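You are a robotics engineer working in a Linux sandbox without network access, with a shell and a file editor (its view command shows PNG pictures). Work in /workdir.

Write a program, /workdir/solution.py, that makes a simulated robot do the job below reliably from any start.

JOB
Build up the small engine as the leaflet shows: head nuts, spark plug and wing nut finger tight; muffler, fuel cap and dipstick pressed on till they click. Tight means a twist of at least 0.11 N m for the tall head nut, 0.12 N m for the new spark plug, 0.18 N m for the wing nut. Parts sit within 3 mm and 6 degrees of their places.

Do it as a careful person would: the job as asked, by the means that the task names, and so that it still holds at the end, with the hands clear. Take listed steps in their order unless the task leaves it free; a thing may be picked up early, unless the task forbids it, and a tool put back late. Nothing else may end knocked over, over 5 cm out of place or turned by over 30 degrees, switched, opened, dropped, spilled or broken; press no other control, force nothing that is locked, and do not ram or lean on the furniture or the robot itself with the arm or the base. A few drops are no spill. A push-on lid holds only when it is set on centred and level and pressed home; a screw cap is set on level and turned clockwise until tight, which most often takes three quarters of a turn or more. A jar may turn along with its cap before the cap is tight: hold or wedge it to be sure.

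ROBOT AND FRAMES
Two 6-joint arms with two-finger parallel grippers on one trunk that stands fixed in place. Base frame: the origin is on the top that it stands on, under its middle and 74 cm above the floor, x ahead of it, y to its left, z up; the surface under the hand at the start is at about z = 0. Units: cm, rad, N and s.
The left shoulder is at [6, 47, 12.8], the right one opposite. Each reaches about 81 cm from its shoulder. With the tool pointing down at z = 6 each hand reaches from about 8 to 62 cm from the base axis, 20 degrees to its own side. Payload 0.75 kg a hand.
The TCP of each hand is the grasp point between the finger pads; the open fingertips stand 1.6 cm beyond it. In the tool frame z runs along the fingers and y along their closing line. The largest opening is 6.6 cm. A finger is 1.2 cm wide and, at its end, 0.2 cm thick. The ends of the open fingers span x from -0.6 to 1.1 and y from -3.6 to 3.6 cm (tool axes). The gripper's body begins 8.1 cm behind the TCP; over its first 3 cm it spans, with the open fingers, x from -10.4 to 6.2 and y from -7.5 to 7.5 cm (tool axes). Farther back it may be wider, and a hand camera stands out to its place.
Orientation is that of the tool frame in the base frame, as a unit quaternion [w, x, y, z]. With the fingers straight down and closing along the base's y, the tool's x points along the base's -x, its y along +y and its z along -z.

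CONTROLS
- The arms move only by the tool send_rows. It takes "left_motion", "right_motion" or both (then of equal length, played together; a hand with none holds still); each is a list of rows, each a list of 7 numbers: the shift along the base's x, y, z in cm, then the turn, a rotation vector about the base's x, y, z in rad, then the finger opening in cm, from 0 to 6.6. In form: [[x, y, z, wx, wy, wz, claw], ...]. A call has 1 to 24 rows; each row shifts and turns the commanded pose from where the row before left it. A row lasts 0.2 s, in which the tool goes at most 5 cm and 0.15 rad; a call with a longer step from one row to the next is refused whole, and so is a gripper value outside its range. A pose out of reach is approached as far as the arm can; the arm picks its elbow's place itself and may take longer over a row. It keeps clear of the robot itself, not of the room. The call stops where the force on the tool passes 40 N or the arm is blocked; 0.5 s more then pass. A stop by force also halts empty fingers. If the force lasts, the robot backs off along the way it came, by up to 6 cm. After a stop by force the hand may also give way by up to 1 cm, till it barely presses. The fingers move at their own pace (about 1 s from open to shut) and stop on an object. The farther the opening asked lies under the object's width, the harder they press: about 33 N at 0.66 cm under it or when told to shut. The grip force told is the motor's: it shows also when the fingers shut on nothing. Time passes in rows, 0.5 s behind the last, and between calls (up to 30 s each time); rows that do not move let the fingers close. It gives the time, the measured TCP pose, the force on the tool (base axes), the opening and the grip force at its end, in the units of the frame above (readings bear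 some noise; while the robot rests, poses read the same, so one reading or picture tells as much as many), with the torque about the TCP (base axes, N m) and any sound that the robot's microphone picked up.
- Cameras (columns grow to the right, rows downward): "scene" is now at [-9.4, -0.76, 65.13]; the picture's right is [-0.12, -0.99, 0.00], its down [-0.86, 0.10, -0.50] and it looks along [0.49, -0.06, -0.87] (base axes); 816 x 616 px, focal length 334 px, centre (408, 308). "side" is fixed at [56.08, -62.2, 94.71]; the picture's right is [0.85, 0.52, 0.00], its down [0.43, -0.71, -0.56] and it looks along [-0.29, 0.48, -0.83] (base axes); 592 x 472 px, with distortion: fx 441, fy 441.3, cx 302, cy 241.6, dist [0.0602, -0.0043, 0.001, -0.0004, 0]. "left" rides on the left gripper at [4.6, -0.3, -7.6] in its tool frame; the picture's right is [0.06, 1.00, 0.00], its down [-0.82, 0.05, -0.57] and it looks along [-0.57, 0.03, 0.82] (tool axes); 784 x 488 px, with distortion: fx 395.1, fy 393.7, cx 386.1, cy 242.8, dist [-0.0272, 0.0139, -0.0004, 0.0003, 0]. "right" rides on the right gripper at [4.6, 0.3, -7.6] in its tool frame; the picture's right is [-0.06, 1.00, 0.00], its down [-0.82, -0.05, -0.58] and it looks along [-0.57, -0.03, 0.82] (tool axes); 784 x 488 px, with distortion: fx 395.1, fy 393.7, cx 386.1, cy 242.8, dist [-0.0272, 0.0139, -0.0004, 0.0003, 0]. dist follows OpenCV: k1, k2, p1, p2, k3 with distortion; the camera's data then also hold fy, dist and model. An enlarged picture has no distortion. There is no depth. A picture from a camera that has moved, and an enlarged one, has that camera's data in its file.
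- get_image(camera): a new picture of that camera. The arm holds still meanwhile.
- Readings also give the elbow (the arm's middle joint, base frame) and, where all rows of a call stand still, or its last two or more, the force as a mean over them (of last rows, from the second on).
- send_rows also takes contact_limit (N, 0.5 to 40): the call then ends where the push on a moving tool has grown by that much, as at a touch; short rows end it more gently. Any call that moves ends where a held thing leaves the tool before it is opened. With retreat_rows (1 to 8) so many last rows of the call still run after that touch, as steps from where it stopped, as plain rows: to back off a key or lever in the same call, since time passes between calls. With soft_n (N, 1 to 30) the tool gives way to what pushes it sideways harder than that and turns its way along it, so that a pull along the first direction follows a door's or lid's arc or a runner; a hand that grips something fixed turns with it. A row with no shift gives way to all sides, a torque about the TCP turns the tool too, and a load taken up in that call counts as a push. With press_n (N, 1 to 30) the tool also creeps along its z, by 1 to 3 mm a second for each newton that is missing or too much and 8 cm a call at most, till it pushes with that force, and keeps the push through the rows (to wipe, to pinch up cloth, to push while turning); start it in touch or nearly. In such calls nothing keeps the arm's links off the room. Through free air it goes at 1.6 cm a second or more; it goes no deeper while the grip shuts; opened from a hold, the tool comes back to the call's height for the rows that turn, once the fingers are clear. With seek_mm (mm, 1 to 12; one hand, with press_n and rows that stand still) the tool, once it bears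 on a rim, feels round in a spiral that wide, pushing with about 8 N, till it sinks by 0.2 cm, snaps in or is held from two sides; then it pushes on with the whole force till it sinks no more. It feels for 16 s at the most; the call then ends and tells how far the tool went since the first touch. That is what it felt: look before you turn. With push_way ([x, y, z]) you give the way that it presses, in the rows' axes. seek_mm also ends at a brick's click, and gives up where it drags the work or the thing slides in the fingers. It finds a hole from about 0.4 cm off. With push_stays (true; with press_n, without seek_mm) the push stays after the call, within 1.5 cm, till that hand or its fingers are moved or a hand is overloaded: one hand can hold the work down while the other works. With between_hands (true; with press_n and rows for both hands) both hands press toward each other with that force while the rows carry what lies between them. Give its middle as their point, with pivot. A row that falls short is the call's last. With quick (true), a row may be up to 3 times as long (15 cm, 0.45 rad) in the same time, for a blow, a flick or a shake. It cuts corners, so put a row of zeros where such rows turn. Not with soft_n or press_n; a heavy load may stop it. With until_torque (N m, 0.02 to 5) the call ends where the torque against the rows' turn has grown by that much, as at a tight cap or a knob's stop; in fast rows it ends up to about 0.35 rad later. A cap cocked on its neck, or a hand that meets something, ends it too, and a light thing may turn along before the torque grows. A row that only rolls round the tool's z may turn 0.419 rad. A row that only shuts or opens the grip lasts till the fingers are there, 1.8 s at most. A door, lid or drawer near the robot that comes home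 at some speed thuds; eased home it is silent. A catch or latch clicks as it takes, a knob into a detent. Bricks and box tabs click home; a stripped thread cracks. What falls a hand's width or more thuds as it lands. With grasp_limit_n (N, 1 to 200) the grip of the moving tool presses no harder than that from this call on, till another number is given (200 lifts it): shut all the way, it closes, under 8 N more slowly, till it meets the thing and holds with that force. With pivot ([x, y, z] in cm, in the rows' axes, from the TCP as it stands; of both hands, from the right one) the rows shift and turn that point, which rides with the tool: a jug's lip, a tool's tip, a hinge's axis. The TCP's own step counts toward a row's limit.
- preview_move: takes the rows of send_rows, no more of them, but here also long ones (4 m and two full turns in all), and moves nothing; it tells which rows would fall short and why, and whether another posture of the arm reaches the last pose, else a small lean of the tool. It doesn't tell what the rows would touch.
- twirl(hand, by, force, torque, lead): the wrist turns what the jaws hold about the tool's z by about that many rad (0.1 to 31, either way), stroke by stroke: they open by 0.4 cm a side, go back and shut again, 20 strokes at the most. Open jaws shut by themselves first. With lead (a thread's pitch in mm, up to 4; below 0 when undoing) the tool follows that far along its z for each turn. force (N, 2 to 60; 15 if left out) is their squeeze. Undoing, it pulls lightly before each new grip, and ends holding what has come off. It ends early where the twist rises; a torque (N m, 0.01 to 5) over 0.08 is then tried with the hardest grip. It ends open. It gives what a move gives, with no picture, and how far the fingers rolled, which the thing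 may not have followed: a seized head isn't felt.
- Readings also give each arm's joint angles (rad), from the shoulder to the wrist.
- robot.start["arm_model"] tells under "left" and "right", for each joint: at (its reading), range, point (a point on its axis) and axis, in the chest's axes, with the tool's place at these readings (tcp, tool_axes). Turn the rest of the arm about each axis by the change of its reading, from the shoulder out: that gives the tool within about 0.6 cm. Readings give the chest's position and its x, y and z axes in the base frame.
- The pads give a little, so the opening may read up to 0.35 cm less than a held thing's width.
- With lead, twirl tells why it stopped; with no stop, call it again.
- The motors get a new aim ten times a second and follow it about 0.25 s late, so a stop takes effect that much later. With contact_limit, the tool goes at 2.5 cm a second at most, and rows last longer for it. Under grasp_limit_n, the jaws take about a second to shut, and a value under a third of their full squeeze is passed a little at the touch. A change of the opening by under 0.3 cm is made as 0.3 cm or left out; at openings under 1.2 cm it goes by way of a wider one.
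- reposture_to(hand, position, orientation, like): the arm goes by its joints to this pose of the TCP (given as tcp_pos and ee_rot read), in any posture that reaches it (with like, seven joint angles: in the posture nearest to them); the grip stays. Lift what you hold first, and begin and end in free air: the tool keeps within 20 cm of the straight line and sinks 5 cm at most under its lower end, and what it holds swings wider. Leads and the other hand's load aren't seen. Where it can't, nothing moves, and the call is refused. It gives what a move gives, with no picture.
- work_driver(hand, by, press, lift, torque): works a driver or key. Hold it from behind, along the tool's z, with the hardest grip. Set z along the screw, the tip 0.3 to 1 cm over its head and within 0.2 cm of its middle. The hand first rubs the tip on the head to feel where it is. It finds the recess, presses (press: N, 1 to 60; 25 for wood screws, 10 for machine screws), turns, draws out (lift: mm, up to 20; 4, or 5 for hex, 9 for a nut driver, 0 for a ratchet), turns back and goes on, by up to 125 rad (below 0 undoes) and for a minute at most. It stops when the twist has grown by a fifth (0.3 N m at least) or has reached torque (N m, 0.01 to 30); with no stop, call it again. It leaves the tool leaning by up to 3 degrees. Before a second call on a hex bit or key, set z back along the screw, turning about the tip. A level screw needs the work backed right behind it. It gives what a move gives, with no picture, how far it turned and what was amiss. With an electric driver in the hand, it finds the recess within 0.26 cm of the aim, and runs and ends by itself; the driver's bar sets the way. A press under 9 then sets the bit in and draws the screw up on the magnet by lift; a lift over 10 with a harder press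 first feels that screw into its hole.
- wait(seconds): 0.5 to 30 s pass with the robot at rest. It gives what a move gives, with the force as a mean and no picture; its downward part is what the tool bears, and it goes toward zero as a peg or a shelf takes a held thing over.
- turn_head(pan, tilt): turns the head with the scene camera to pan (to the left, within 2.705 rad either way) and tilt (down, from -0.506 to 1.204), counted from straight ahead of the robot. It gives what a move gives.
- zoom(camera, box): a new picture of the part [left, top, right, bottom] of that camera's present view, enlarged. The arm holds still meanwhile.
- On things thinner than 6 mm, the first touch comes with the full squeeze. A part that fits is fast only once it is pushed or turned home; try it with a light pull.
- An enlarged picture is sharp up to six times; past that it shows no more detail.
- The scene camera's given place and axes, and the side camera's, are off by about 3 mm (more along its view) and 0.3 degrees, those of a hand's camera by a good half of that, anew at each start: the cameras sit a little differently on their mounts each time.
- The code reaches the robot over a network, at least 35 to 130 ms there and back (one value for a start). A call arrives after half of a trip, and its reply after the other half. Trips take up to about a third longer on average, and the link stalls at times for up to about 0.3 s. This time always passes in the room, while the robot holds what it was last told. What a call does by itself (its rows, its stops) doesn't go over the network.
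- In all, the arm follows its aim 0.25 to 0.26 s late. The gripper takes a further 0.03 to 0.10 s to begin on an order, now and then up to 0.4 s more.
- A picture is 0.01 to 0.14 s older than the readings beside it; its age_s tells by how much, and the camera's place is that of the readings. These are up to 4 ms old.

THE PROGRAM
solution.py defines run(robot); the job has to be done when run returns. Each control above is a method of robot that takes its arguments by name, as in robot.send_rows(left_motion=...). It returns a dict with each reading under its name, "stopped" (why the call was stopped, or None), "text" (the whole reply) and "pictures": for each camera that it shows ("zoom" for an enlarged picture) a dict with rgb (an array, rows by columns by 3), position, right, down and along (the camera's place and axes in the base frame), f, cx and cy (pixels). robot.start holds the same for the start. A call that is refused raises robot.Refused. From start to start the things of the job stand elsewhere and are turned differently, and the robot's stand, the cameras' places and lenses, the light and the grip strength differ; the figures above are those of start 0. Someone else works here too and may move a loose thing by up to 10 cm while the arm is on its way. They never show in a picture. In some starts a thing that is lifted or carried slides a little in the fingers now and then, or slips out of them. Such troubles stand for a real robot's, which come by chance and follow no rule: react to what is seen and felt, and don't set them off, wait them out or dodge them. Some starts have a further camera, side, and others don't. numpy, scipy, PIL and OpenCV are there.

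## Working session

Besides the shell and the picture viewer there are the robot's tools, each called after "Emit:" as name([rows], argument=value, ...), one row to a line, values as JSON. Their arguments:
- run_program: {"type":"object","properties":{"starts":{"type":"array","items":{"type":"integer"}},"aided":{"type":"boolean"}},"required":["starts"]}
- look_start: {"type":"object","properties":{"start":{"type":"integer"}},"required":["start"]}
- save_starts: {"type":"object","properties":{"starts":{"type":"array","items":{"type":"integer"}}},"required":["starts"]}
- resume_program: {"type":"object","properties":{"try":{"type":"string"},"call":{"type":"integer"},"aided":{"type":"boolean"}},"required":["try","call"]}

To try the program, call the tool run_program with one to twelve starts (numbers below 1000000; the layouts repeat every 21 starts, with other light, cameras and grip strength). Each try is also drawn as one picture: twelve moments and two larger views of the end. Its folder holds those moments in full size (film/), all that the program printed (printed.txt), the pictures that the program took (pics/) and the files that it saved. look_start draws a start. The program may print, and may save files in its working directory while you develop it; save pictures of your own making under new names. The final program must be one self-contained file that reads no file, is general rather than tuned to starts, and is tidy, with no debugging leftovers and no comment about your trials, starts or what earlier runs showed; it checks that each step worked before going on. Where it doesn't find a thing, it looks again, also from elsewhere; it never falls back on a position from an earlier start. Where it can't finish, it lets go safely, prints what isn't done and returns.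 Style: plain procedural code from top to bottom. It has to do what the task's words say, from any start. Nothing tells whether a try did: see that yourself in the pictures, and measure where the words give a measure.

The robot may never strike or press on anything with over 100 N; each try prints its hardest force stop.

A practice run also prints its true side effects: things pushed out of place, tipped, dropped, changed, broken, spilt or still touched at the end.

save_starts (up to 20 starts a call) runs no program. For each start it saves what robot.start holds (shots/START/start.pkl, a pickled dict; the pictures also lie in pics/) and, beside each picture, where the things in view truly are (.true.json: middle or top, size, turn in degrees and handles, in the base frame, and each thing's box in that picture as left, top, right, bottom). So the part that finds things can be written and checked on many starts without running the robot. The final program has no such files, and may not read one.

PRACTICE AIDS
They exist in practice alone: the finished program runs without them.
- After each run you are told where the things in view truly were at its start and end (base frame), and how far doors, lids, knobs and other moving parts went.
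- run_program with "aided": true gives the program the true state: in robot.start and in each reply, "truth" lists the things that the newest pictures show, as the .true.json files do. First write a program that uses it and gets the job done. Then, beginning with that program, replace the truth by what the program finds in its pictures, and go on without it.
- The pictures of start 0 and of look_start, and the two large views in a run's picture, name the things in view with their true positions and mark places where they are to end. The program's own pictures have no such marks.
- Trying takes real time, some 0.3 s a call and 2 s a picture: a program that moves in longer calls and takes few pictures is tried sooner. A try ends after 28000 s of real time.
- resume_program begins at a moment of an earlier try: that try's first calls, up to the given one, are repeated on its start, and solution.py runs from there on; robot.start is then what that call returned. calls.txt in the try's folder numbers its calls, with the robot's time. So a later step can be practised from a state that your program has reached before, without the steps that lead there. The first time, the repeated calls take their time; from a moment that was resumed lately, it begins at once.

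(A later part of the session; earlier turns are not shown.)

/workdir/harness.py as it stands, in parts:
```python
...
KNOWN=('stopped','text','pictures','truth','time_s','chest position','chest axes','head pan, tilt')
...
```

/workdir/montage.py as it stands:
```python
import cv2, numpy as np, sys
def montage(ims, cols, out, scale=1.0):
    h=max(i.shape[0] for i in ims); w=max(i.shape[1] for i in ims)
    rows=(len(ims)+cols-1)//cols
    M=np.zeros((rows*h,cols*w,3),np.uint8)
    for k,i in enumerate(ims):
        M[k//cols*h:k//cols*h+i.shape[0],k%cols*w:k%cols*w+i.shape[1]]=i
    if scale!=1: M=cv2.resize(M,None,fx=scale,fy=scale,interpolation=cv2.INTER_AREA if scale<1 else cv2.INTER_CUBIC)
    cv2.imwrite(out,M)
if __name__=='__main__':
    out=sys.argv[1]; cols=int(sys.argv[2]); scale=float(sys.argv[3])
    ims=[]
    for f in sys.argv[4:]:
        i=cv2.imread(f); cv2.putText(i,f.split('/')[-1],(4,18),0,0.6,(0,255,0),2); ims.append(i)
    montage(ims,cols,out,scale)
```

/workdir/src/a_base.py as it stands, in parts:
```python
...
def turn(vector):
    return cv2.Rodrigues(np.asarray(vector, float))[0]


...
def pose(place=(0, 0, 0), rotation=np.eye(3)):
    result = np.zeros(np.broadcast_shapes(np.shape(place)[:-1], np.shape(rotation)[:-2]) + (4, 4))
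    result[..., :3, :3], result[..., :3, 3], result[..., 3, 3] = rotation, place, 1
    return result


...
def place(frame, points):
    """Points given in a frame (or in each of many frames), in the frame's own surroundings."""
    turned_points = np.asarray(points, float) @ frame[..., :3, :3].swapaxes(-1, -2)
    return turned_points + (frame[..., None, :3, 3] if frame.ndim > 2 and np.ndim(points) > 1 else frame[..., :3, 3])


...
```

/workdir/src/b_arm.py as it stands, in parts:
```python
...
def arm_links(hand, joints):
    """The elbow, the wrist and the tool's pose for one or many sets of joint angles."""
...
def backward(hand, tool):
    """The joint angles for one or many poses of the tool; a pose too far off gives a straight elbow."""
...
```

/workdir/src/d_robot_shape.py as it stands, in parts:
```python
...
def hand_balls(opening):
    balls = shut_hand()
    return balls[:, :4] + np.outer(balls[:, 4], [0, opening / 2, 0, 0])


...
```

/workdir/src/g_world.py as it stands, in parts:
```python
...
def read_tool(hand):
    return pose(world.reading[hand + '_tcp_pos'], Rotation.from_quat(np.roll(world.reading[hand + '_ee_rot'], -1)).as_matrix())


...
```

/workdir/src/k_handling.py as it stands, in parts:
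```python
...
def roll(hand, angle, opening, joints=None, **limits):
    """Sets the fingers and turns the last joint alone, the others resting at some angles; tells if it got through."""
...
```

```bash
cd /workdir; SKIP="settle \|^    \|^  File" W=170 ./lg 025_start7 0 140 | head -120
```

```text
[7|12s] engine scene 0.66 n 1272 off [-0.14 -0.02 0.44] [0.2 0.2 0.1] left [0. -0. 0.]
[10|17s] engine left 0.52 n 736 off [-0.69 -1.72 1.38] [-5.7 3.1 3.9] left [-0. -0. -0.]
[12|21s] engine left 0.57 n 710 off [0.06 0.18 -0.19] [0.2 0.4 0.] left [0. 0. -0.01]
[14|26s] engine left 0.59 n 791 off [-0.07 0.04 -0.05] [0.1 0.1 -0.2] left [-0.01 0. 0.01]
[16|29s] engine left 0.48 n 713 off [-0.07 0.07 0.07] [-0.1 0.4 -0.] left [-0.03 0.06 0.04]
[19|36s] engine left 0.58 n 716 off [0.01 0. -0.02] [-0.3 -0.2 -0.] left [0. -0. -0.01]
[22|44s] engine right 0.62 n 823 off [0.49 0.29 0.8] [0.8 -2.9 0.3] left [-0. -0. -0.]
[24|48s] engine right 0.62 n 738 off [-0.1 0.01 -0.15] [-0.1 0.4 0.3] left [-0. -0. -0.]
[26|54s] engine right 0.65 n 668 off [-0.1 -0.16 -0.12] [-0.1 0.1 -0.1] left [-0.01 -0.01 -0.]
[28|57s] engine right 0.55 n 579 off [0.02 -0.01 -0.03] [0.1 0. 0.1] left [0.01 0. -0.02]
[31|64s] engine right 0.66 n 808 off [-0.02 -0.03 -0.02] [0.1 0. 0.] left [-0.01 -0.01 -0.01]
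[57|68s] found with scene missing ['dowel sleeve', 'head nut', 'fuel cap']
[60|98s] blob left [44. 8.] 316 fuel cap
[61|98s] blob left [44. -3.] 248 head nut
[63|98s] blob left [45. 21.] 64 dowel sleeve
[63|98s] found with left missing []
[63|98s] survey: head[29 27] dipstick[36 -30] spark plug[35 -26] intake valve[23 -17] head nut[25 -33] gasket[50 31] muffler[11 29] element[51 -1] strainer[42 41] exhaust
[63|98s] == checkpoint survey
[63|98s] STEP intake valve
[63|98s] plan intake valve at [22. -20.6 0.2] 2.67 right lean -75 [1.1 0.2 2. -0. 1. 2.8] [1.4 0.3 1.9 -1.8 0.9 -1.]
[66|108s] part intake valve 0.56 n 167 off [0.03 0. -0.09] [0.2 0. -0.5]
[71|112s] part intake valve 0.45 n 334 off [-0.03 0.02 -0.13] [0.3 0.2 -1.9]
[74|115s] fingers (0,) w=0.46 g=29.1 F=[0.4, -0.3, 0.9] M=[0.14, 0.0, 0.03]
[76|116s] held intake valve 0.65 (0.65/0.66) n 116 off [-0.06 0.07 0.03] [-0.1 0.1 -0.4] w=0.46
[80|131s] engine right 0.66 n 315 off [-0.08 0.03 -0.04] [0. 0.2 0.1] left [-0.01 0.02 -0.01]
[80|131s] held intake valve 0.68 (0.68/0.68) n 115 off [-0.03 -0.03 0.01] [-0. -0.1 -0.2] w=0.46
[84|133s] engine right 0.67 n 341 off [-0. 0.01 -0.02] [0. 0.2 -0.] left [0. 0.01 -0.01]
[84|133s] held intake valve 0.71 (0.71/0.71) n 109 off [-0.02 -0.01 0.01] [0. -0. 0.1] w=0.46
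[92|139s] ! send_rows stopped=stopped in row 7 (right hand): the force on the tool passed its limit at 40 N (the readings are from after the
[93|142s] over seat [-0.01 0.2 6.91] w=0.46 g=29.5 F=[-7.0, -11.4, 18.9] M=[-0.49, 0.28, 0.1]
[96|143s] engine scene 0.67 n 516 off [-0. -0.01 -0.01] [0. 0. 0.] left [-0. -0. -0.]
[96|143s] engine right 0.67 n 355 off [-0.01 0.03 -0.01] [0.1 0.2 -0.] left [-0.01 0.02 -0.01]
[96|143s] held intake valve 0.74 (0.74/0.74) n 185 off [0.04 -0.02 -0.02] [0.1 -0.1 0.5] w=0.46
[100|147s] ! send_rows stopped=stopped in row 1 (right hand): the force on the tool passed its limit at 47 N (the readings are from after the
[101|149s] TROUBLE the arm was held up ['bring:191', 'lower_into:150', '<lambda>:48', 'settle:147']
[102|150s] fingers (7.39,) w=6.59 g=0.0 F=[-0.1, 1.1, -1.4] M=[0.0, -0.11, 0.02]
[107|166s] fingers (3.16,) w=3.13 g=0.1 F=[-0.3, -5.4, 2.7] M=[0.09, -0.03, -0.04]
[109|168s] fingers (3.95,) w=3.97 g=0.0 F=[0.2, -1.2, -5.5] M=[0.08, -0.01, 0.06]
[110|173s] STEP intake valve
[110|173s] plan intake valve at [19.1 -13.3 0.3] 1.95 right lean 45 [0.7 0.1 2.4 1.1 0.7 1.] [1.3 0.2 1.6 -0.8 0.8 1.2]
[112|178s] part intake valve 0.56 n 151 off [-0.1 -0.15 -0.18] [-0.6 -0.4 -0.9]
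[115|180s] part intake valve 0.56 n 272 off [-0.06 -0.13 -0.12] [-0.3 -0.4 -1.6]
[117|183s] fingers (0,) w=0.46 g=28.8 F=[-0.6, -1.5, 1.5] M=[-0.06, -0.14, 0.02]
[119|184s] held intake valve 0.66 (0.66/0.69) n 61 off [0.01 0.07 -0.] [0.3 0.7 -0.3] w=0.46
[122|192s] engine right 0.65 n 506 off [-0.01 0.02 0.02] [-0.1 0.2 -0.1] left [-0.01 0.01 0.01]
[122|192s] held intake valve 0.57 (0.57/0.64) n 44 off [0.01 -0.01 -0.02] [-0. 0.6 0.] w=0.46
[124|193s] engine right 0.63 n 510 off [0.02 0.02 0.] [-0. 0.1 -0.] left [0.01 0.02 -0.]
[124|193s] held intake valve 0.63 (0.63/0.39) n 40 off [0.02 -0.02 0.02] [0. -0.1 -0.] w=0.46
[129|198s] over seat [0.17 0.07 5.76] w=0.46 g=28.9 F=[0.9, 2.9, 9.5] M=[-0.34, 0.26, 0.0]
[132|199s] engine scene 0.69 n 348 off [0.01 0.01 0.01] [0. 0. 0.] left [0. 0.01 0.01]
[132|199s] engine right 0.64 n 508 off [0.01 0.03 0.03] [-0.1 0.1 -0.] left [0.01 0.02 0.02]
[132|199s] held intake valve 0.67 (0.67/0.47) n 58 off [-0.02 0. 0.05] [-0.6 0.3 0.6] w=0.46
[140|206s] over seat [0.17 0.02 5.73] w=0.46 g=28.8 F=[0.0, 1.8, 8.4] M=[-0.26, 0.27, 0.04]
```

```bash
cd /workdir; cat devtruth.py; python3 - <<'E'
import json,glob
f=sorted(glob.glob('shots/7/pics/*scene.true.json'))[0]
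d=json.load(open(f)); 
T=d if isinstance(d,list) else d.get('things',d)
for t in T[:16]: print({k:v for k,v in t.items() if k!='box'})
E
SKIP="engine \|settle \|^    \|^  File" W=150 ./lg 025_start7 140 420 | head -120
```

```text
NAMES={'intake valve':'intake valve','exhaust valve':'exhaust valve','dowel sleeve':'dowel sleeve','copper head gasket':'gasket','cylinder head':'head','tall head nut':'head nut','new spark plug':'spark plug','air cleaner pan':'pan','pleated element':'element','air cleaner lid':'lid','wing nut':'wing nut','tank strainer':'strainer','muffler':'muffler','fuel cap':'fuel cap','dipstick':'dipstick'}
def truth_frame(t):
    n=NAMES.get(t['name'])
    if n is None: return None,None
    sh=shape_of(n); h=sh.high[2]-sh.margin; y=t['yaw']*DEG
    if t['tilt']<45: R=about_z(y+(np.pi/2 if n in('head','gasket') else 0))
    elif n=='head nut': R=about_z(y)@about_y(t['tilt']*DEG)
    else: R=about_z(y-np.pi/2)@about_y(t['tilt']*DEG)@about_z(np.pi/2)
    return n,pose(np.array(t['centre'])-R[:,2]*h/2,R)
def truth_parts(k):
    seen={}
    for f in glob.glob(f'/workdir/shots/{k}/pics/*.true.json'):
        for t in json.load(open(f))['things']: seen[(t['name'],tuple(t['centre']))]=t
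    return [truth_frame(t) for t in seen.values() if t['name'] in NAMES]
{'name': 'intake valve', 'centre': [23.4, -17.6, 0.7], 'size': [2.4, 2.4, 7.0], 'yaw': 171.0, 'tilt': 82, 'foot_top_z': [-0.9, 2.4]}
{'name': 'exhaust valve', 'centre': [16.2, -31.2, 0.7], 'size': [2.0, 2.0, 7.0], 'yaw': 114.0, 'tilt': 84, 'foot_top_z': [-0.7, 2.0]}
{'name': 'dowel sleeve', 'centre': [22.2, 38.4, 0.7], 'size': [1.2, 1.2, 1.4], 'yaw': -106.0, 'tilt': 0, 'foot_top_z': [0.0, 1.4]}
{'name': 'dowel sleeve', 'centre': [45.7, 21.0, 0.7], 'size': [1.2, 1.2, 1.4], 'yaw': 84.0, 'tilt': 0, 'foot_top_z': [0.0, 1.4]}
{'name': 'copper head gasket', 'centre': [51.3, 30.1, 1.3], 'size': [10.4, 9.4, 0.2], 'yaw': -79.0, 'tilt': 0, 'foot_top_z': [1.2, 1.4]}
{'name': 'cylinder head', 'centre': [29.8, 26.5, 1.5], 'size': [10.4, 9.4, 3.0], 'yaw': 40.0, 'tilt': 0, 'foot_top_z': [0.0, 3.0]}
{'name': 'air cleaner pan', 'centre': [53.4, 7.6, 0.7], 'size': [5.8, 5.8, 1.3], 'yaw': -50.0, 'tilt': 0, 'foot_top_z': [0.0, 1.3]}
{'name': 'pleated element', 'centre': [51.8, -1.6, 1.8], 'size': [5.1, 5.1, 3.6], 'yaw': -86.0, 'tilt': 0, 'foot_top_z': [0.0, 3.6]}
{'name': 'air cleaner lid', 'centre': [10.3, -18.6, 0.6], 'size': [5.8, 5.8, 1.2], 'yaw': -50.0, 'tilt': 0, 'foot_top_z': [0.0, 1.2]}
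{'name': 'tank strainer', 'centre': [43.3, 40.8, 1.6], 'size': [3.4, 3.4, 3.2], 'yaw': 179.0, 'tilt': 0, 'foot_top_z': [0.0, 3.2]}
{'name': 'tall head nut', 'centre': [25.5, -33.8, 0.9], 'size': [2.1, 2.1, 2.8], 'yaw': -103.0, 'tilt': 97, 'foot_top_z': [-0.3, 2.1]}
{'name': 'tall head nut', 'centre': [45.2, -2.2, 0.9], 'size': [2.1, 2.1, 2.8], 'yaw': -62.0, 'tilt': 97, 'foot_top_z': [-0.3, 2.1]}
{'name': 'tall head nut', 'centre': [44.9, -43.0, 0.9], 'size': [2.1, 2.1, 2.8], 'yaw': 172.0, 'tilt': 97, 'foot_top_z': [-0.3, 2.1]}
{'name': 'tall head nut', 'centre': [38.7, -44.5, 0.9], 'size': [2.1, 2.1, 2.8], 'yaw': -69.0, 'tilt': 97, 'foot_top_z': [-0.3, 2.1]}
{'name': 'new spark plug', 'centre': [35.4, -26.2, 6.4], 'size': [2.4, 2.1, 7.2], 'yaw': -74.0, 'tilt': 0, 'foot_top_z': [2.8, 10.0]}
{'name': 'wing nut', 'centre': [29.9, -44.7, 0.8], 'size': [3.6, 1.5, 2.0], 'yaw': 1.0, 'tilt': 90, 'foot_top_z': [0.0, 1.5]}
[140|206s] over seat [0.17 0.02 5.73] w=0.46 g=28.8 F=[0.0, 1.8, 8.4] M=[-0.26, 0.27, 0.04]
[143|208s] held intake valve 0.70 (0.70/0.24) n 57 off [0.01 -0.01 -0.] [-0. -0.1 0.] w=0.46
[150|214s] over seat [0.2 0.24 5.74] w=0.46 g=28.7 F=[-1.5, 3.2, 8.4] M=[-0.38, 0.16, -0.09]
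[153|216s] held intake valve 0.70 (0.70/0.35) n 58 off [-0.01 -0.01 0.01] [0.2 0.7 -0.3] w=0.46
[160|222s] over seat [0.14 -0.04 5.7] w=0.46 g=29.1 F=[2.0, 3.7, 7.7] M=[-0.15, 0.09, -0.02]
[163|223s] held intake valve 0.72 (0.72/0.67) n 57 off [0.02 -0. 0.01] [0. -0. -0.] w=0.46
[169|229s] over seat [0.2 0.16 5.7] w=0.46 g=29.5 F=[-1.4, -2.2, 7.4] M=[-0.36, 0.13, -0.1]
[172|230s] held intake valve 0.72 (0.72/0.56) n 63 off [-0.03 0.02 -0.02] [-0.1 0.3 0.1] w=0.46
[180|237s] over seat [0.09 -0.07 5.73] w=0.46 g=28.6 F=[-0.7, 2.4, 7.8] M=[-0.11, 0.07, -0.23]
[183|239s] held intake valve 0.71 (0.71/0.69) n 60 off [0.02 -0.01 -0.] [-0.1 -0. 0.1] w=0.46
[191|246s] over seat [0.17 0.09 5.76] w=0.46 g=28.9 F=[0.6, 2.7, 5.9] M=[-0.19, 0.02, -0.02]
[194|247s] held intake valve 0.73 (0.73/0.38) n 64 off [-0.01 0.01 0.03] [-0.1 -0.1 0.1] w=0.46
[199|252s] over seat [0.1 -0.02 5.72] w=0.46 g=29.0 F=[-0.3, -0.3, 5.9] M=[-0.14, 0.09, -0.03]
[200|254s] TROUBLE the intake valve does not go in ['bring:191', 'lower_into:158']
[201|254s] fingers (7.39,) w=6.59 g=0.0 F=[-0.4, 0.4, -0.3] M=[0.01, 0.0, 0.0]
[206|271s] fingers (3.16,) w=3.15 g=0.0 F=[1.2, 0.9, 1.0] M=[0.0, 0.0, -0.15]
[208|274s] fingers (3.95,) w=3.97 g=0.0 F=[-0.9, -0.9, -6.0] M=[0.05, 0.05, 0.07]
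[209|279s] STEP intake valve
[209|279s] plan intake valve at [19.1 -13.3 0.3] 1.95 right lean 45 [0.7 0.1 2.4 1.1 0.7 1.] [1.3 0.2 1.6 -0.7 0.8 1.2]
[211|283s] part intake valve 0.62 n 154 off [0.01 -0.04 -0.07] [-0.3 -0. 0.8]
[216|287s] part intake valve 0.62 n 279 off [0. -0.05 -0.06] [-0.5 -0.1 0.8]
[221|292s] fingers (0,) w=0.46 g=28.9 F=[1.0, 1.2, 0.5] M=[-0.09, 0.02, -0.08]
[223|294s] held intake valve 0.69 (0.69/0.70) n 59 off [0.03 0.07 0.02] [-0.2 0.5 0.2] w=0.46
[226|302s] held intake valve 0.65 (0.52/0.65) n 48 off [0.01 -0.01 0.16] [1.5 4.4 -1.6] w=0.46
[228|303s] held intake valve 0.65 (0.57/0.65) n 41 off [-0.4 -0.03 0.23] [-1. -6.8 0.8] w=0.46
[231|306s] over seat [0.33 0.05 6.04] w=0.46 g=28.8 F=[2.6, 1.9, 5.8] M=[-0.09, -0.01, 0.04]
[234|307s] held intake valve 0.69 (0.49/0.69) n 48 off [0.32 -0.1 -0.33] [0.5 0.4 -0.5] w=0.46
[242|315s] over seat [0.28 -0.05 5.83] w=0.46 g=28.7 F=[1.1, 2.0, 6.3] M=[-0.23, 0.09, -0.02]
[245|316s] held intake valve 0.60 (0.60/0.58) n 52 off [0.02 -0.02 0.02] [0.1 -0. -0.1] w=0.46
[253|323s] over seat [0.32 -0.08 5.65] w=0.46 g=29.1 F=[-0.6, -1.6, 8.2] M=[-0.31, 0.14, -0.05]
[254|325s] over seat [0.26 -0.12 4.4] w=0.46 g=29.2 F=[1.5, 0.6, 6.1] M=[-0.19, 0.04, 0.01]
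[255|326s] fingers (3.16,) w=3.15 g=0.1 F=[0.1, -2.0, 1.4] M=[0.09, -0.04, 0.05]
[257|328s] seated intake valve 0.09 0.56 n 59 at [-0.01 0.01 0.09] tilt 0.6
[257|328s] truth [(([0.95, -0.46, -0.09]), 12.5, 110.0, 0)]
[257|328s] == checkpoint done intake valve
[257|328s] STEP exhaust valve
[257|328s] plan exhaust valve at [12.2 -32.3 0.3] 2.13 right lean 52 [0.8 0.1 2.3 0.2 1.2 0.3] [1.3 0.3 1.5 -1. 1. 1.5]
[259|333s] part exhaust valve 0.78 n 148 off [0.04 -0.01 -0.18] [-0.2 0.4 0.1]
[259|333s] plan exhaust valve at [12.3 -32.3 0.1] 2.79 right lean 68 [0.9 -0.1 2.5 0.2 1. 0.4] [1.4 0.4 1.7 -1.4 1. 1.9]
[261|336s] part exhaust valve 0.78 n 131 off [-0.01 0.01 0.04] [-0.1 0.2 0.1]
[263|337s] part exhaust valve 0.77 n 258 off [-0.01 0.01 0.03] [-0.2 0.3 0.1]
[265|340s] fingers (0,) w=0.46 g=28.7 F=[0.7, 0.5, 4.5] M=[0.01, -0.07, 0.04]
[267|341s] held exhaust valve 0.75 (0.75/0.78) n 62 off [-0.01 -0. -0.] [0.1 -0.8 -0.3] w=0.46
[269|347s] held exhaust valve 0.37 (0.11/0.37) n 37 off [-0.06 0.12 -0.17] [-1. 14.9 2.4] w=0.46
[275|351s] held exhaust valve 0.00 (0.00/0.00) n 0 off [0. -0. 0.] [0. -0. 0.] w=0.46
[275|351s] TROUBLE the exhaust valve is not in the hand ['bring:191', 'lower_into:147', '<lambda>:48', 'sight_held:55']
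[276|352s] fingers (7.39,) w=6.59 g=0.0 F=[-0.6, 1.1, 0.3] M=[0.0, 0.0, -0.04]
[281|370s] fingers (2.76,) w=2.65 g=0.1 F=[2.4, -0.1, 9.4] M=[-0.19, -0.02, 0.09]
[283|373s] fingers (3.55,) w=3.57 g=0.0 F=[0.4, -1.1, -4.6] M=[0.1, 0.07, 0.03]
[285|380s] STEP exhaust valve
[285|380s] plan exhaust valve at [9.2 4.9 0.3] 2.20 left lean -68 [-1.3 0.3 2. -0.4 0.8 1.3] [-1.4 0.7 1.1 1.2 1.6 1.3]
[288|387s] part exhaust valve 0.77 n 157 off [0.23 -0.23 -0.25] [0. -0.3 1.8]
[290|388s] part exhaust valve 0.76 n 307 off [0.23 -0.24 -0.25] [0.1 -0.4 1.8]
[299|396s] fingers (0,) w=0.46 g=28.8 F=[3.7, 6.5, 14.1] M=[0.47, 0.08, -0.12]
[301|398s] held exhaust valve 0.77 (0.77/0.77) n 94 off [-0.19 -0.02 0.01] [0. 0.5 0.] w=0.46
[304|405s] held exhaust valve 0.72 (0.72/0.73) n 91 off [0.05 0.02 0.01] [0.1 -0.1 0.2] w=0.46
[310|410s] held exhaust valve 0.72 (0.72/0.76) n 90 off [0. 0.02 0.01] [0. -0.1 0.1] w=0.46
[315|414s] over seat [0.2 0.05 5.57] w=0.46 g=28.7 F=[1.8, -1.5, 6.3] M=[0.17, 0.06, 0.07]
[316|416s] over seat [0.23 0.07 4.47] w=0.46 g=28.8 F=[1.4, -3.4, 3.7] M=[0.21, -0.12, 0.02]
[317|417s] fingers (2.76,) w=2.75 g=0.1 F=[-0.1, 0.8, 1.7] M=[-0.04, -0.1, 0.07]
[319|419s] seated exhaust valve 0.19 0.72 n 58 at [0.06 -0.01 0.18] tilt 1.6
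[319|419s] truth [(([0.9 , -0.43, -0.18]), 12.5, 133.0, 0)]
[319|419s] == checkpoint done exhaust valve
[319|419s] STEP dowel sleeve
[319|419s] plan dowel sleeve at [21.1 38.8 0.] 1.19 left lean 0 [-0.5 -0.3 2.7 -0. 0.8 0.] [-1.1 0.3 1.3 0. 1.5 -0.]
[319|419s] plan dowel sleeve at [44.6 21.6 -0.] 1.16 left lean 0 [-0.6 0.5 1.5 -0. 1.1 -0.1] [-1.1 0.3 1.3 0. 1.5 -0.]
[319|419s] plan dowel sleeve at [44.6 21.6 -0.] 1.16 left lean 0 [-0.6 0.5 1.5 -0. 1.1 -0.1] [-1.1 0.3 1.3 0. 1.5 -0.]
[322|430s] part dowel sleeve 0.53 n 105 off [0.09 -0.04 0.04] [0.3 0.4 -0.]
[327|434s] part dowel sleeve 0.54 n 209 off [0.13 -0.09 -0.23] [-0.1 0.1 0.]
[331|438s] fingers (0,) w=1.07 g=29.1 F=[-10.0, 6.4, 1.1] M=[-0.14, -0.07, 0.17]
[333|439s] held dowel sleeve 0.52 (0.52/0.57) n 70 off [-0. 0. -0.02] [0.3 3.1 -0.] w=1.07
[335|444s] held dowel sleeve 0.53 (0.53/0.52) n 70 off [0.01 -0.01 0.01] [-0. -0.2 -0.] w=1.07
[338|445s] held dowel sleeve 0.53 (0.53/0.55) n 71 off [0.02 0.01 0.01] [0. 0.2 0.] w=1.07
[345|452s] over seat [0.04 -0.1 3.78] w=1.07 g=29.1 F=[6.6, -12.0, 7.0] M=[0.17, 0.15, 0.0]
[348|453s] held dowel sleeve 0.53 (0.53/0.56) n 69 off [-0.03 -0.03 -0.] [0.1 -1.1 -0.] w=1.07
[351|456s] over seat [-0.02 -0.04 3.52] w=1.07 g=29.4 F=[6.3, -12.4, 4.1] M=[0.05, 0.12, 0.0]
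[352|459s] over seat [0.02 -0.01 0.39] w=1.07 g=28.8 F=[2.1, -1.6, 4.5] M=[0.08, 0.12, -0.04]
[353|460s] fingers (2.17,) w=2.16 g=0.2 F=[-3.1, 6.8, -1.1] M=[-0.11, -0.17, 0.01]
[355|462s] seated dowel sleeve 0.01 0.44 n 86 at [-0. -0.02 -0.01] tilt 0.1
[355|462s] truth [(([0.91, -0.39, 0.01]), 16.0, 48.0, 0)]
[355|462s] == checkpoint done dowel sleeve
[355|462s] STEP dowel sleeve
[355|462s] plan dowel sleeve at [21.1 38.8 0.] 1.60 left lean 15 [-0.8 -0.3 2.7 0.3 0.9 -2.1] [-1. 0.5 1. -0. 1.4 0.]
[357|468s] part dowel sleeve 0.57 n 107 off [0.06 0.02 -0.01] [-0.2 0.1 -0.]
[362|472s] part dowel sleeve 0.61 n 213 off [0.11 0.08 -0.14] [-0.5 -0.1 -0.]
[371|480s] fingers (0,) w=1.07 g=28.9 F=[-1.2, 1.8, 2.7] M=[-0.05, -0.09, -0.14]
[373|482s] held dowel sleeve 0.66 (0.66/0.65) n 59 off [-0.05 0.01 -0.01] [-0.3 0.2 0.1] w=1.07
[376|489s] held dowel sleeve 0.65 (0.65/0.68) n 59 off [-0.01 -0.03 -0.01] [-0. 0.4 0.] w=1.07
[384|496s] held dowel sleeve 0.66 (0.66/0.68) n 58 off [0. 0. -0.] [0. -0. -0.] w=1.07
[392|508s] over seat [0.36 -0.51 5.16] w=1.07 g=29.4 F=[10.4, -19.0, 6.6] M=[0.05, -0.05, 0.08]
[395|509s] held dowel sleeve 0.69 (0.69/0.69) n 58 off [0.02 0.01 -0.] [-0.5 -0.7 0.1] w=1.07
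[403|521s] over seat [0.17 -0.57 5.05] w=1.07 g=29.3 F=[11.9, -19.7, 6.9] M=[0.14, 0.04, 0.17]
[406|522s] held dowel sleeve 0.68 (0.68/0.67) n 59 off [-0.01 -0.01 -0.01] [-0. -0. 0.] w=1.07
[414|533s] over seat [0.35 -0.73 5.15] w=1.07 g=29.0 F=[11.5, -19.9, 7.8] M=[0.16, 0.08, 0.13]
[417|534s] held dowel sleeve 0.69 (0.69/0.71) n 59 off [-0.01 0. -0.01] [0. 0. -0.] w=1.07
```

```bash
cd /workdir; cat > rawlog.py <<'E'
import pickle,sys,numpy as np
np.set_printoptions(precision=2,suppress=True,linewidth=200)
L=pickle.load(open(f'/workdir/runs/{sys.argv[1]}/log.pkl','rb')); a,b=int(sys.argv[2]),int(sys.argv[3]); h=sys.argv[4]
for n,name,k,r in L:
    if a<=n<=b and h+'_tcp_pos' in r:
        m=k.get(h+'_motion'); s=np.array(m)[:,:3].sum(0) if m else ''
        print(n,name[:6],len(m) if m else '',s,'->',r[h+'_tcp_pos'],'q',r[h+'_joint angles'],'F',r[h+'_ft_force'],r[h+'_wrist_torque'],(r['stopped'] or '')[:60],[x for x in r if 'reach' in x or 'hear' in x])
E
python3 rawlog.py 025_start7 374 394 left; grep -n "settle" runs/025_start7/log.txt | awk -F'[][|]' '$2>=374 && $2<=404' | head
```

```text
374 send_r 24 [ 10.82 -35.25  26.11] -> [32.58, 2.03, 28.88] q [0.997, 0.468, 0.0, 0.723, 0.105, 1.67, 0.047] F [-9.5, 15.4, -9.9] [0.07, 0.12, 0.04]  []
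375 send_r 3 [ 2.56 -4.17 -5.7 ] -> [35.0, -2.23, 23.06] q [1.002, 0.661, 0.0, 0.593, 0.103, 1.609, 0.045] F [-10.2, 17.9, -7.8] [0.1, 0.1, 0.01]  []
377 send_r 1 [-0.23  0.5   1.45] -> [35.11, -2.24, 23.49] q [1.011, 0.602, 0.0, 0.691, 0.077, 1.52, 0.049] F [12.9, -19.3, 7.4] [0.1, 0.1, 0.04]  []
378 send_r 1 [-0.06 -0.25  1.3 ] -> [35.03, -2.39, 24.72] q [1.012, 0.571, 0.0, 0.716, 0.079, 1.484, 0.049] F [11.4, -19.0, 7.8] [0.11, 0.02, 0.09]  []
379 send_r 2 [ 0.27  0.15 -0.  ] -> [35.01, -2.42, 24.8] q [1.012, 0.567, 0.0, 0.719, 0.08, 1.478, 0.044] F [13.0, -19.3, 9.3] [0.07, 0.17, 0.1]  []
380 send_r 3 [ 0.06  0.03 -0.  ] -> [35.02, -2.31, 25.67] q [1.012, 0.564, 0.0, 0.698, 0.075, 1.492, 0.044] F [6.8, -11.3, 7.2] [0.13, 0.07, -0.11]  []
381 send_r 3 [ 0.08 -0.41 -1.71] -> [34.91, -2.37, 24.82] q [1.012, 0.569, 0.0, 0.714, 0.082, 1.487, 0.044] F [1.5, -1.5, 4.4] [0.16, 0.04, 0.02]  []
382 send_r 3 [-0.07  0.42  1.71] -> [35.01, -2.31, 24.82] q [1.012, 0.56, 0.0, 0.73, 0.075, 1.473, 0.044] F [12.9, -20.2, 8.2] [0.12, 0.04, -0.14]  []
383 send_r 3 [ 0.07 -0.4  -1.98] -> [35.05, -2.41, 24.43] q [1.012, 0.576, 0.0, 0.714, 0.077, 1.485, 0.044] F [2.3, -2.6, 4.1] [-0.02, -0.06, -0.01]  []
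385 send_r 3 [-0.21  0.34  1.4 ] -> [35.03, -2.43, 24.25] q [1.012, 0.565, 0.0, 0.742, 0.08, 1.463, 0.044] F [11.8, -20.2, 8.1] [0.15, 0.0, 0.05]  []
386 send_r 3 [ 0.05  0.03 -0.  ] -> [34.96, -2.39, 24.42] q [1.012, 0.562, 0.0, 0.74, 0.08, 1.464, 0.044] F [6.7, -11.6, 3.0] [-0.03, -0.08, 0.06]  []
387 send_r 3 [ 0.01  0.   -0.  ] -> [35.05, -2.41, 24.2] q [1.012, 0.56, 0.0, 0.75, 0.079, 1.456, 0.045] F [12.2, -19.6, 7.3] [0.12, 0.14, 0.01]  []
388 send_r 3 [-0.17 -0.1  -0.  ] -> [35.05, -2.3, 24.8] q [1.012, 0.559, 0.0, 0.735, 0.073, 1.468, 0.045] F [8.6, -13.3, 6.2] [-0.09, 0.01, -0.09]  []
389 send_r 3 [ 0.26 -0.29 -1.74] -> [34.97, -2.46, 24.11] q [1.012, 0.567, 0.0, 0.744, 0.082, 1.464, 0.044] F [0.7, -2.1, 4.2] [0.09, 0.09, -0.1]  []
390 send_r 2 [-0.06  0.41  1.74] -> [35.06, -2.32, 24.3] q [1.012, 0.559, 0.0, 0.75, 0.073, 1.457, 0.045] F [11.3, -17.4, 7.2] [-0.05, 0.06, 0.0]  []
391 send_r 3 [ 0.05 -0.42 -1.78] -> [34.96, -2.51, 23.86] q [1.012, 0.567, 0.0, 0.75, 0.084, 1.456, 0.044] F [2.0, -3.4, 4.9] [0.18, -0.01, 0.02]  []
392 send_r 11 [-0.03  0.39  0.82] -> [35.0, -2.31, 23.2] q [1.012, 0.545, 0.0, 0.813, 0.077, 1.412, 0.045] F [10.4, -19.0, 6.6] [0.05, -0.05, 0.08]  []
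393 send_r 2 [ 0.17 -0.42  0.33] -> [34.99, -2.44, 24.45] q [1.012, 0.574, 0.0, 0.716, 0.08, 1.485, 0.044] F [-10.8, 16.8, -9.8] [-0.05, -0.13, -0.04]  []
206:[383|496s]   settle 7 calls [ 0.39 -0.57  1.63] 2.33
209:[391|505s]   settle 7 calls [ 0.31 -0.73  1.63] 2.75
214:[402|518s]   settle 7 calls [ 0.41 -0.45  2.05] 2.9
```

```bash
cd /workdir; cat > drift.py <<'E'
import sys; exec(open('/workdir/dev.py').read())
L=pickle.load(open(f'/workdir/runs/{sys.argv[1]}/log.pkl','rb')); a,b=int(sys.argv[2]),int(sys.argv[3]); h=sys.argv[4]
C=None
for n,name,k,r in L:
    if name=='reposture_to' and k['hand']==h: C=pose(k['position'],Rotation.from_quat(np.roll(k['orientation'],-1)).as_matrix())
    m=k.get(h+'_motion')
    if m and C is not None:
        for row in m: C=pose(C[:3,3]+row[:3],turn(row[3:6])@C[:3,:3])
    if a<=n<=b and (m or name=='reposture_to'):
        world.reading=r; q=backward(h,read_tool(h)); c=backward(h,C)
        print(n,name[:6],len(m) if m else '','q',q,'aim-q',((c-q)*1e3).round().astype(int),(r['stopped'] or '')[:60],[x[:50] for x in r if x not in KNOWN and not x.startswith(('left_','right_'))])
E
python3 drift.py 025_start7 320 382 left
```

```text
320 send_r 24 q [-0.76  0.41  1.19  0.18  1.51  0.18] aim-q [  7 -44   8  -2  -4 -11]  ["left joints allow a turn about the tool's z of", 'stops so far']
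321 send_r 10 q [-0.57  0.42  1.48 -0.07  1.19 -0.18] aim-q [  6 -16   6   4  -5  -8]  ["left joints allow a turn about the tool's z of", 'stops so far']
323 send_r 4 q [-0.57  0.47  1.5  -0.07  1.13 -0.18] aim-q [  7 -12   0   4  -3   1]  ["left joints allow a turn about the tool's z of", 'stops so far']
324 send_r 1 q [-0.57  0.48  1.49 -0.07  1.13 -0.18] aim-q [  8 -16 -10   2  -6  -1]  ["left joints allow a turn about the tool's z of", 'stops so far']
325 send_r 1 q [-0.57  0.47  1.49 -0.07  1.13 -0.18] aim-q [  8 -40   5   3  -8  -4]  ["left joints allow a turn about the tool's z of", 'stops so far']
326 send_r 1 q [-0.57  0.48  1.49 -0.07  1.13 -0.18] aim-q [  7 -16   5   1 -10  -5]  ["left joints allow a turn about the tool's z of", 'stops so far']
328 send_r 4 q [-0.56  0.52  1.53 -0.08  1.04 -0.18] aim-q [  7 -19  11   0  -8  -3]  ["left joints allow a turn about the tool's z of", 'stops so far']
329 send_r 1 q [-0.56  0.51  1.54 -0.07  1.03 -0.18] aim-q [  2 -39   2   4  -2  -6]  ["left joints allow a turn about the tool's z of", 'stops so far']
330 send_r 1 q [-0.56  0.51  1.54 -0.08  1.03 -0.18] aim-q [  2 -12 -11   2   2   1]  ["left joints allow a turn about the tool's z of", 'stops so far']
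331 send_r 2 q [-0.56  0.52  1.54 -0.08  1.03 -0.18] aim-q [  2 -15 -11   1   1  -2]  ["left joints allow a turn about the tool's z of", 'stops so far']
332 send_r 4 q [-0.56  0.5   1.53 -0.07  1.07 -0.18] aim-q [  2 -43 -11   2  -1  -5]  ["left joints allow a turn about the tool's z of", 'stops so far']
334 send_r 16 q [-1.05  0.31  1.15 -0.06  1.58 -0.08] aim-q [ -3 -21  -5   4  -9  -1]  ["left joints allow a turn about the tool's z of", 'stops so far']
336 send_r 1 q [-1.05  0.31  1.17 -0.06  1.56 -0.09] aim-q [  3 -46  16  -5 -13  -3]  ["left joints allow a turn about the tool's z of", 'stops so far']
337 send_r 1 q [-1.05  0.31  1.18 -0.07  1.55 -0.09] aim-q [  5 -45  17   3 -13   2]  ["left joints allow a turn about the tool's z of", 'stops so far']
339 send_r 1 q [-1.05  0.31  1.2  -0.06  1.53 -0.09] aim-q [ -4 -48  19   4 -15   1]  ["left joints allow a turn about the tool's z of", 'stops so far']
340 send_r 1 q [-1.05  0.3   1.21 -0.06  1.52 -0.09] aim-q [ -4 -42   8  -3  -8  -1]  ["left joints allow a turn about the tool's z of", 'stops so far']
341 send_r 1 q [-1.05  0.3   1.21 -0.07  1.52 -0.08] aim-q [ -6 -14 -14   3  -2  -1]  ["left joints allow a turn about the tool's z of", 'stops so far']
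342 send_r 1 q [-1.05  0.3   1.2  -0.06  1.53 -0.09] aim-q [ -5 -17 -11   4  -5  -6]  ["left joints allow a turn about the tool's z of", 'stops so far']
343 send_r 1 q [-1.05  0.31  1.2  -0.07  1.53 -0.08] aim-q [ -4 -31   7   1  -9  -3]  ["left joints allow a turn about the tool's z of", 'stops so far']
344 send_r 1 q [-1.05  0.3   1.2  -0.07  1.53 -0.08] aim-q [  1 -43   7   7  -9  -3]  ["left joints allow a turn about the tool's z of", 'stops so far']
345 send_r 4 q [-1.05  0.29  1.23 -0.06  1.49 -0.08] aim-q [  1 -36  13   2  -9  -3]  ["left joints allow a turn about the tool's z of", 'stops so far']
346 send_r 2 q [-1.05  0.3   1.18 -0.07  1.54 -0.08] aim-q [  5 -17 -10   0  -1  -6]  ["left joints allow a turn about the tool's z of", 'stops so far']
349 send_r 1 q [-1.05  0.32  1.18 -0.06  1.55 -0.08] aim-q [  0 -16 -11   3  -3  -8]  ["left joints allow a turn about the tool's z of", 'stops so far']
350 send_r 1 q [-1.05  0.32  1.18 -0.06  1.55 -0.08] aim-q [  1 -17 -10  -3  -2  -8]  ["left joints allow a turn about the tool's z of", 'stops so far']
351 send_r 4 q [-1.05  0.31  1.21 -0.07  1.52 -0.08] aim-q [ -2 -37   6   5  -6  -9]  ["left joints allow a turn about the tool's z of", 'stops so far']
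352 send_r 13 q [-1.05  0.31  1.31 -0.07  1.42 -0.08] aim-q [ -6 -13  -1   8   1 -12]  ["left joints allow a turn about the tool's z of", 'stops so far']
353 send_r 2 q [-1.05  0.31  1.32 -0.06  1.42 -0.08] aim-q [ -9 -12  -4   1   2 -10]  ["left joints allow a turn about the tool's z of", 'stops so far']
354 send_r 6 q [-1.05  0.3   1.22 -0.06  1.52 -0.08] aim-q [ -3 -37 -20   2   4  -4]  ["left joints allow a turn about the tool's z of", 'stops so far']
356 send_r 24 q [-0.87 -0.44  2.56  0.19  1.06 -2.12] aim-q [  5 -14  -4  12  10 -17]  ["left joints allow a turn about the tool's z of", 'stops so far']
358 send_r 4 q [-0.82 -0.38  2.62  0.22  0.94 -2.12] aim-q [  3  -3  -3  13  10 -23]  ["left joints allow a turn about the tool's z of", 'stops so far']
359 send_r 1 q [-0.82 -0.37  2.62  0.22  0.94 -2.13] aim-q [ -7  -8  -8  11  14 -18]  ["left joints allow a turn about the tool's z of", 'stops so far']
360 send_r 1 q [-0.82 -0.37  2.62  0.23  0.94 -2.13] aim-q [ -5 -17 -18   4  14  -5]  ["left joints allow a turn about the tool's z of", 'stops so far']
361 send_r 1 q [-0.83 -0.37  2.62  0.23  0.94 -2.13] aim-q [  1 -17 -16   0  10  -1]  ["left joints allow a turn about the tool's z of", 'stops so far']
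363 send_r 4 q [-0.78 -0.29  2.67  0.27  0.79 -2.14] aim-q [  6  -1   1   8   3 -13]  ["left joints allow a turn about the tool's z of", 'stops so far']
364 send_r 1 q [-0.78 -0.29  2.67  0.26  0.79 -2.14] aim-q [  3  -4   5   2   3 -18]  ["left joints allow a turn about the tool's z of", 'stops so far']
365 send_r 1 q [-0.78 -0.29  2.67  0.26  0.79 -2.14] aim-q [ -6  -8   9   5   3 -24]  ["left joints allow a turn about the tool's z of", 'stops so far']
366 send_r 1 q [-0.78 -0.29  2.67  0.26  0.79 -2.14] aim-q [ -7  -7  12   5   3 -30]  ["left joints allow a turn about the tool's z of", 'stops so far']
367 send_r 1 q [-0.78 -0.29  2.67  0.27  0.79 -2.14] aim-q [ -7  -7  14   5   4 -35]  ["left joints allow a turn about the tool's z of", 'stops so far']
368 send_r 1 q [-0.78 -0.29  2.67  0.27  0.79 -2.14] aim-q [ -8  -7  17   4   5 -40]  ["left joints allow a turn about the tool's z of", 'stops so far']
369 send_r 1 q [-0.78 -0.29  2.67  0.27  0.79 -2.14] aim-q [ -7  -6  18   4   5 -42]  ["left joints allow a turn about the tool's z of", 'stops so far']
370 send_r 1 q [-0.78 -0.29  2.67  0.27  0.79 -2.14] aim-q [ -3  -1  18   4   5 -44]  ["left joints allow a turn about the tool's z of", 'stops so far']
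371 send_r 2 q [-0.78 -0.29  2.67  0.26  0.79 -2.14] aim-q [ -7  -1  19   7   1 -49]  ["left joints allow a turn about the tool's z of", 'stops so far']
372 send_r 4 q [-0.77 -0.34  2.64  0.24  0.87 -2.09] aim-q [ -8 -14   9   6   4 -42]  ["left joints allow a turn about the tool's z of", 'stops so far']
374 send_r 24 q [-1.    0.47  0.73 -0.1   1.67 -0.05] aim-q [-23 -70  99  27 -69 -35]  ["left joints allow a turn about the tool's z of", 'stops so far']
375 send_r 3 q [-1.    0.66  0.6  -0.1   1.61 -0.04] aim-q [-18 -91 143  26 -94 -37]  ["left joints allow a turn about the tool's z of", 'stops so far']
377 send_r 1 q [-1.01  0.6   0.69 -0.08  1.52 -0.05] aim-q [ -20 -113  144   29  -86  -41]  ["left joints allow a turn about the tool's z of", 'stops so far']
378 send_r 1 q [-1.01  0.57  0.71 -0.08  1.48 -0.05] aim-q [ -18 -102  124   23  -76  -32]  ["left joints allow a turn about the tool's z of", 'stops so far']
379 send_r 2 q [-1.01  0.57  0.72 -0.08  1.48 -0.04] aim-q [-14 -98 117  28 -69 -36]  ["left joints allow a turn about the tool's z of", 'stops so far']
380 send_r 3 q [-1.01  0.57  0.7  -0.08  1.49 -0.04] aim-q [-14 -96 143  29 -86 -44]  ["left joints allow a turn about the tool's z of", 'stops so far']
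381 send_r 3 q [-1.01  0.57  0.71 -0.08  1.49 -0.04] aim-q [-14 -72 128  28 -83 -45]  ["left joints allow a turn about the tool's z of", 'stops so far']
382 send_r 3 q [-1.01  0.56  0.74 -0.08  1.47 -0.05] aim-q [-14 -89 102  30 -60 -44]  ["left joints allow a turn about the tool's z of", 'stops so far']
```

```bash
cd /workdir; python3 - <<'E'
import pickle,numpy as np
np.set_printoptions(precision=4,suppress=True,linewidth=200)
L=pickle.load(open('runs/025_start7/log.pkl','rb'))
for n,name,k,r in L:
    if 356<=n<=372 and 'left_motion' in k:
        print(n,np.array(k['left_motion']).sum(0)[:6],r['left_tcp_pos'],r['left_ee_rot'],r['left_joint angles'],r['left_ft_force'],r['left_wrist_torque'])
    if n==368: print({a:b for a,b in r.items() if not a.startswith(('left_','right_')) and a!='text'})
E
```

```text
356 [ -7.7357  29.7924 -16.1363   0.1123  -0.0827   2.1338] [19.98, 35.7, 7.21] [0.082, -0.542, 0.836, 0.024] [0.867, -0.443, 0.0, 2.559, -0.194, 1.059, 2.117] [4.2, -5.9, -0.1] [0.08, 0.13, -0.1]
358 [ 0.4462  0.8921 -2.7596  0.0159  0.0044  0.0135] [20.5, 36.57, 4.67] [0.085, -0.547, 0.833, 0.027] [0.822, -0.38, 0.0, 2.618, -0.218, 0.941, 2.115] [-0.1, -1.3, 4.7] [0.03, 0.12, -0.02]
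359 [-0.1326 -0.08   -0.059   0.004   0.0022 -0.0056] [20.37, 36.74, 4.4] [0.085, -0.549, 0.831, 0.032] [0.824, -0.37, 0.0, 2.62, -0.222, 0.939, 2.126] [0.8, 3.2, 1.0] [-0.07, -0.01, -0.13]
360 [ 0.3014 -0.4068  0.456  -0.0146 -0.0102 -0.0058] [20.45, 36.7, 4.48] [0.087, -0.549, 0.831, 0.032] [0.824, -0.37, 0.0, 2.618, -0.225, 0.941, 2.128] [0.6, 0.3, -5.7] [-0.01, -0.07, 0.05]
361 [ 0.0001  0.0127  0.0159 -0.0029  0.0026  0.0024] [20.46, 36.67, 4.57] [0.087, -0.549, 0.831, 0.032] [0.824, -0.372, 0.0, 2.618, -0.225, 0.942, 2.128] [0.4, -0.3, -6.2] [-0.09, -0.12, 0.08]
363 [ 0.3579  1.1572 -3.2251  0.0111 -0.0037  0.0103] [21.1, 37.25, 1.99] [0.091, -0.549, 0.83, 0.024] [0.782, -0.293, 0.0, 2.67, -0.264, 0.794, 2.136] [0.3, -2.0, 4.8] [0.04, 0.1, -0.05]
364 [-0.1706  0.0256 -0.1814 -0.0013  0.0067  0.0058] [21.14, 37.25, 1.87] [0.09, -0.549, 0.831, 0.025] [0.78, -0.29, 0.0, 2.67, -0.265, 0.787, 2.138] [-0.7, -1.9, 4.2] [0.05, 0.1, -0.05]
365 [-0.1463 -0.0238 -0.013   0.0008 -0.0024 -0.0064] [21.13, 37.26, 1.86] [0.09, -0.549, 0.831, 0.025] [0.78, -0.29, 0.0, 2.672, -0.265, 0.787, 2.138] [-0.1, -1.0, 4.9] [0.03, 0.11, -0.03]
366 [-0.1094  0.0964 -0.0756  0.0017  0.0016  0.0048] [21.12, 37.28, 1.85] [0.09, -0.549, 0.831, 0.025] [0.78, -0.29, 0.0, 2.672, -0.265, 0.787, 2.138] [-0.8, -1.2, 4.4] [0.08, 0.12, -0.06]
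367 [-0.0863  0.0705 -0.0583  0.0011  0.0011  0.005 ] [21.11, 37.29, 1.84] [0.09, -0.549, 0.831, 0.025] [0.78, -0.29, 0.0, 2.672, -0.265, 0.787, 2.138] [0.2, -1.2, 5.0] [0.07, 0.1, -0.05]
368 [-0.0878  0.0801 -0.0448  0.0021  0.0016  0.0051] [21.11, 37.3, 1.84] [0.09, -0.549, 0.83, 0.025] [0.78, -0.288, 0.0, 2.672, -0.265, 0.787, 2.138] [-0.9, -1.3, 4.9] [0.09, 0.11, -0.08]
{'stopped': None, 'time_s': 477.7, "left joints allow a turn about the tool's z of": [2.967, -0.175], 'chest position': [0.0, -0.01, 12.8], 'chest axes': [[1.0, 0.0, 0.0], [0.0, 1.0, 0.0], [0.0, 0.0, 1.0]], 'head pan, tilt': [0.0, 0.981], 'stops so far': '2, the hardest at 47 N'}
369 [-0.0681  0.0496 -0.0444  0.0009  0.0009  0.0035] [21.07, 37.3, 1.83] [0.09, -0.549, 0.83, 0.025] [0.78, -0.288, 0.0, 2.672, -0.265, 0.787, 2.138] [-0.3, -0.4, 4.4] [0.11, 0.1, -0.03]
370 [-0.0316  0.1309 -0.0977  0.0035  0.0036  0.0066] [21.06, 37.31, 1.82] [0.09, -0.549, 0.83, 0.025] [0.78, -0.288, 0.0, 2.674, -0.265, 0.787, 2.138] [1.5, -0.3, 1.4] [-0.06, -0.02, -0.14]
371 [0. 0. 0. 0. 0. 0.] [21.04, 37.39, 1.84] [0.089, -0.55, 0.83, 0.027] [0.778, -0.288, 0.0, 2.674, -0.265, 0.791, 2.138] [-1.2, 1.8, 2.7] [-0.05, -0.09, -0.14]
372 [ 0.3481 -0.3937  1.9018 -0.0142 -0.0062 -0.0085] [21.07, 37.35, 3.34] [0.086, -0.549, 0.831, 0.028] [0.771, -0.34, 0.0, 2.644, -0.237, 0.869, 2.096] [-0.3, -0.6, -6.5] [-0.1, -0.11, 0.1]
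```

```bash
cd /workdir; cat > t_self.py <<'E'
exec(open('/workdir/dev.py').read())
def selfroom(h,q,op=3):
    e,w,t=arm_links(h,q); b=hand_balls(op); P=place(t,b[:,:3]); S=SHOULDER[h]
    def seg(a,c):
        s=np.clip((P-a)@(c-a)/((c-a)@(c-a)),0,1); d=norm(P-a-s[:,None]*(c-a),axis=1)-b[:,3]; return round(d.min(),1),b[d.argmin(),:3].round()
    return 'base',seg(S*[1,1,0],S),'upper',seg(S,e),'post',seg(np.zeros(3),UP*70)[0],'wrist-sh',round(norm(w-S),1)
if __name__=='__main__':
  for run in sorted(glob.glob('runs/0*/log.pkl')):
    try: L=pickle.load(open(run,'rb'))
    except Exception: continue
    seen=[]
    for x in L:
        if not isinstance(x,tuple) or len(x)!=4: continue
        n,name,k,r=x
        for key in r:
            if 'out of reach' in key:
                h=key.split()[0]; world.reading=r; q=backward(h,read_tool(h))
                if any(np.abs(q-s).max()<.1 for s in seen): continue
                seen.append(q); print(run[5:-8],n,h,q,str(r[key])[:90],*selfroom(h,q))
  print(selfroom('left',np.array([-0.78,-0.29,2.67,0.27,0.79,-2.14])))
E
python3 t_self.py; grep -n "reach" runs/025_start7/log.txt | head -3; python3 - <<'E'
import pickle
L=pickle.load(open('/workdir/runs/025_start7/log.pkl','rb'))
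for n,name,k,r in L:
    if any('out of reach' in x for x in r): print(r['text'][:900]); break
E
```

```text
018_start6 217 left [-1.13  0.29  1.22 -0.03  1.65  3.05] row 14 (row 14: joint 6 at its end (1 is at the shoulder); short by 0.1 cm and 0.332 rad) base (np.float64(38.1), array([-10.,  -3., -10.])) upper (np.float64(18.8), array([-11.,  -3., -13.])) post 16.6 wrist-sh 52.8
018_start6 236 left [-1.14  0.29  1.23 -0.02  1.65 -3.05] row 2 (row 2: joint 6 at its end (1 is at the shoulder); short by 0.2 cm and 0.105 rad) base (np.float64(38.0), array([-10.,   3., -10.])) upper (np.float64(18.8), array([-11.,   3., -13.])) post 16.5 wrist-sh 52.6
018_start6 251 left [-1.1   0.14  1.43 -0.02  1.59  3.05] row 3 (row 3: joint 6 at its end (1 is at the shoulder); short by 0.1 cm and 0.087 rad) base (np.float64(34.6), array([-10.,  -3., -10.])) upper (np.float64(19.4), array([-11.,  -3., -13.])) post 17.8 wrist-sh 49.4
025_start1 118 right [ 1.21 -0.17  2.64 -0.47  1.11 -1.11] row 3 (row 3: the arm would meet the robot's body; short by 0.5 cm and 0.0 rad) base (np.float64(7.5), array([-2.,  8., -8.])) upper (np.float64(7.7), array([-2.,  8., -8.])) post 26.2 wrist-sh 20.6
025_start7 955 right [-0.27 -0.28  2.78  0.94  0.95  0.79] row 3 (row 3: the arm would meet the robot's body; short by 0.6 cm and 0.0 rad) base (np.float64(7.5), array([ -2.,  -8., -11.])) upper (np.float64(7.7), array([ -2.,  -8., -11.])) post 42.3 wrist-sh 16.7
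('base', (np.float64(9.1), array([ -2.,   8., -11.])), 'upper', (np.float64(9.1), array([ -2.,   8., -11.])), 'post', np.float64(34.1), 'wrist-sh', np.float64(19.9))
503:[955|1215s]    ! send_rows right hand out of reach, approached as far as the arm can=row 3 (row 3: the arm would meet the robot's body; short by 0.6 cm and 0.0 rad)
504:[957|1217s]    ! send_rows right hand out of reach, approached as far as the arm can=row 1 (row 1: the arm would meet the robot's body; short by 0.8 cm and 0.0 rad)
514:[964|1232s]    ! send_rows right hand out of reach, approached as far as the arm can=row 2 (row 2: the arm would meet the robot's body; short by 0.5 cm and 0.0 rad)
time_s: 1216.5
left_tcp_pos: [20.78, 45.59, 29.88]
left_ee_rot: [0.073, -0.026, 0.996, -0.036]
left_ft_force: [2.5, -2.5, 3.4]
left_wrist_torque: [-0.08, -0.06, 0.15]
left_gripper_width: 2.73
left_grasp_force: 0.1
left_joint angles: [0.005, -0.75, 0.0, 1.953, 0.07, 1.791, 0.077]
left_elbow: [-10.09, 47.09, 38.81]
right_tcp_pos: [23.57, -38.22, 4.18]
right_ee_rot: [-0.22, 0.721, 0.596, 0.277]
right_ft_force: [1.1, -2.0, 4.6]
right_wrist_torque: [0.04, 0.14, 0.04]
right_gripper_width: 2.6
right_grasp_force: 0.0
right_joint angles: [-0.272, -0.274, 0.0, 2.78, 0.944, 0.955, 0.791]
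right_elbow: [3.7, -46.41, 43.28]
right hand out of reach, approached as far as the arm can: row 3 (row 3: the arm would meet the robot's body; short by 0.6 cm and 0.0 rad)
right joints allow a turn about the tool's z of: [0.0, 0.0]
chest position: [0.0, -0.01, 12.8]
chest axes: [[1.0, 0.0, 0.0], [0.0, 1.0, 0.0], [
```

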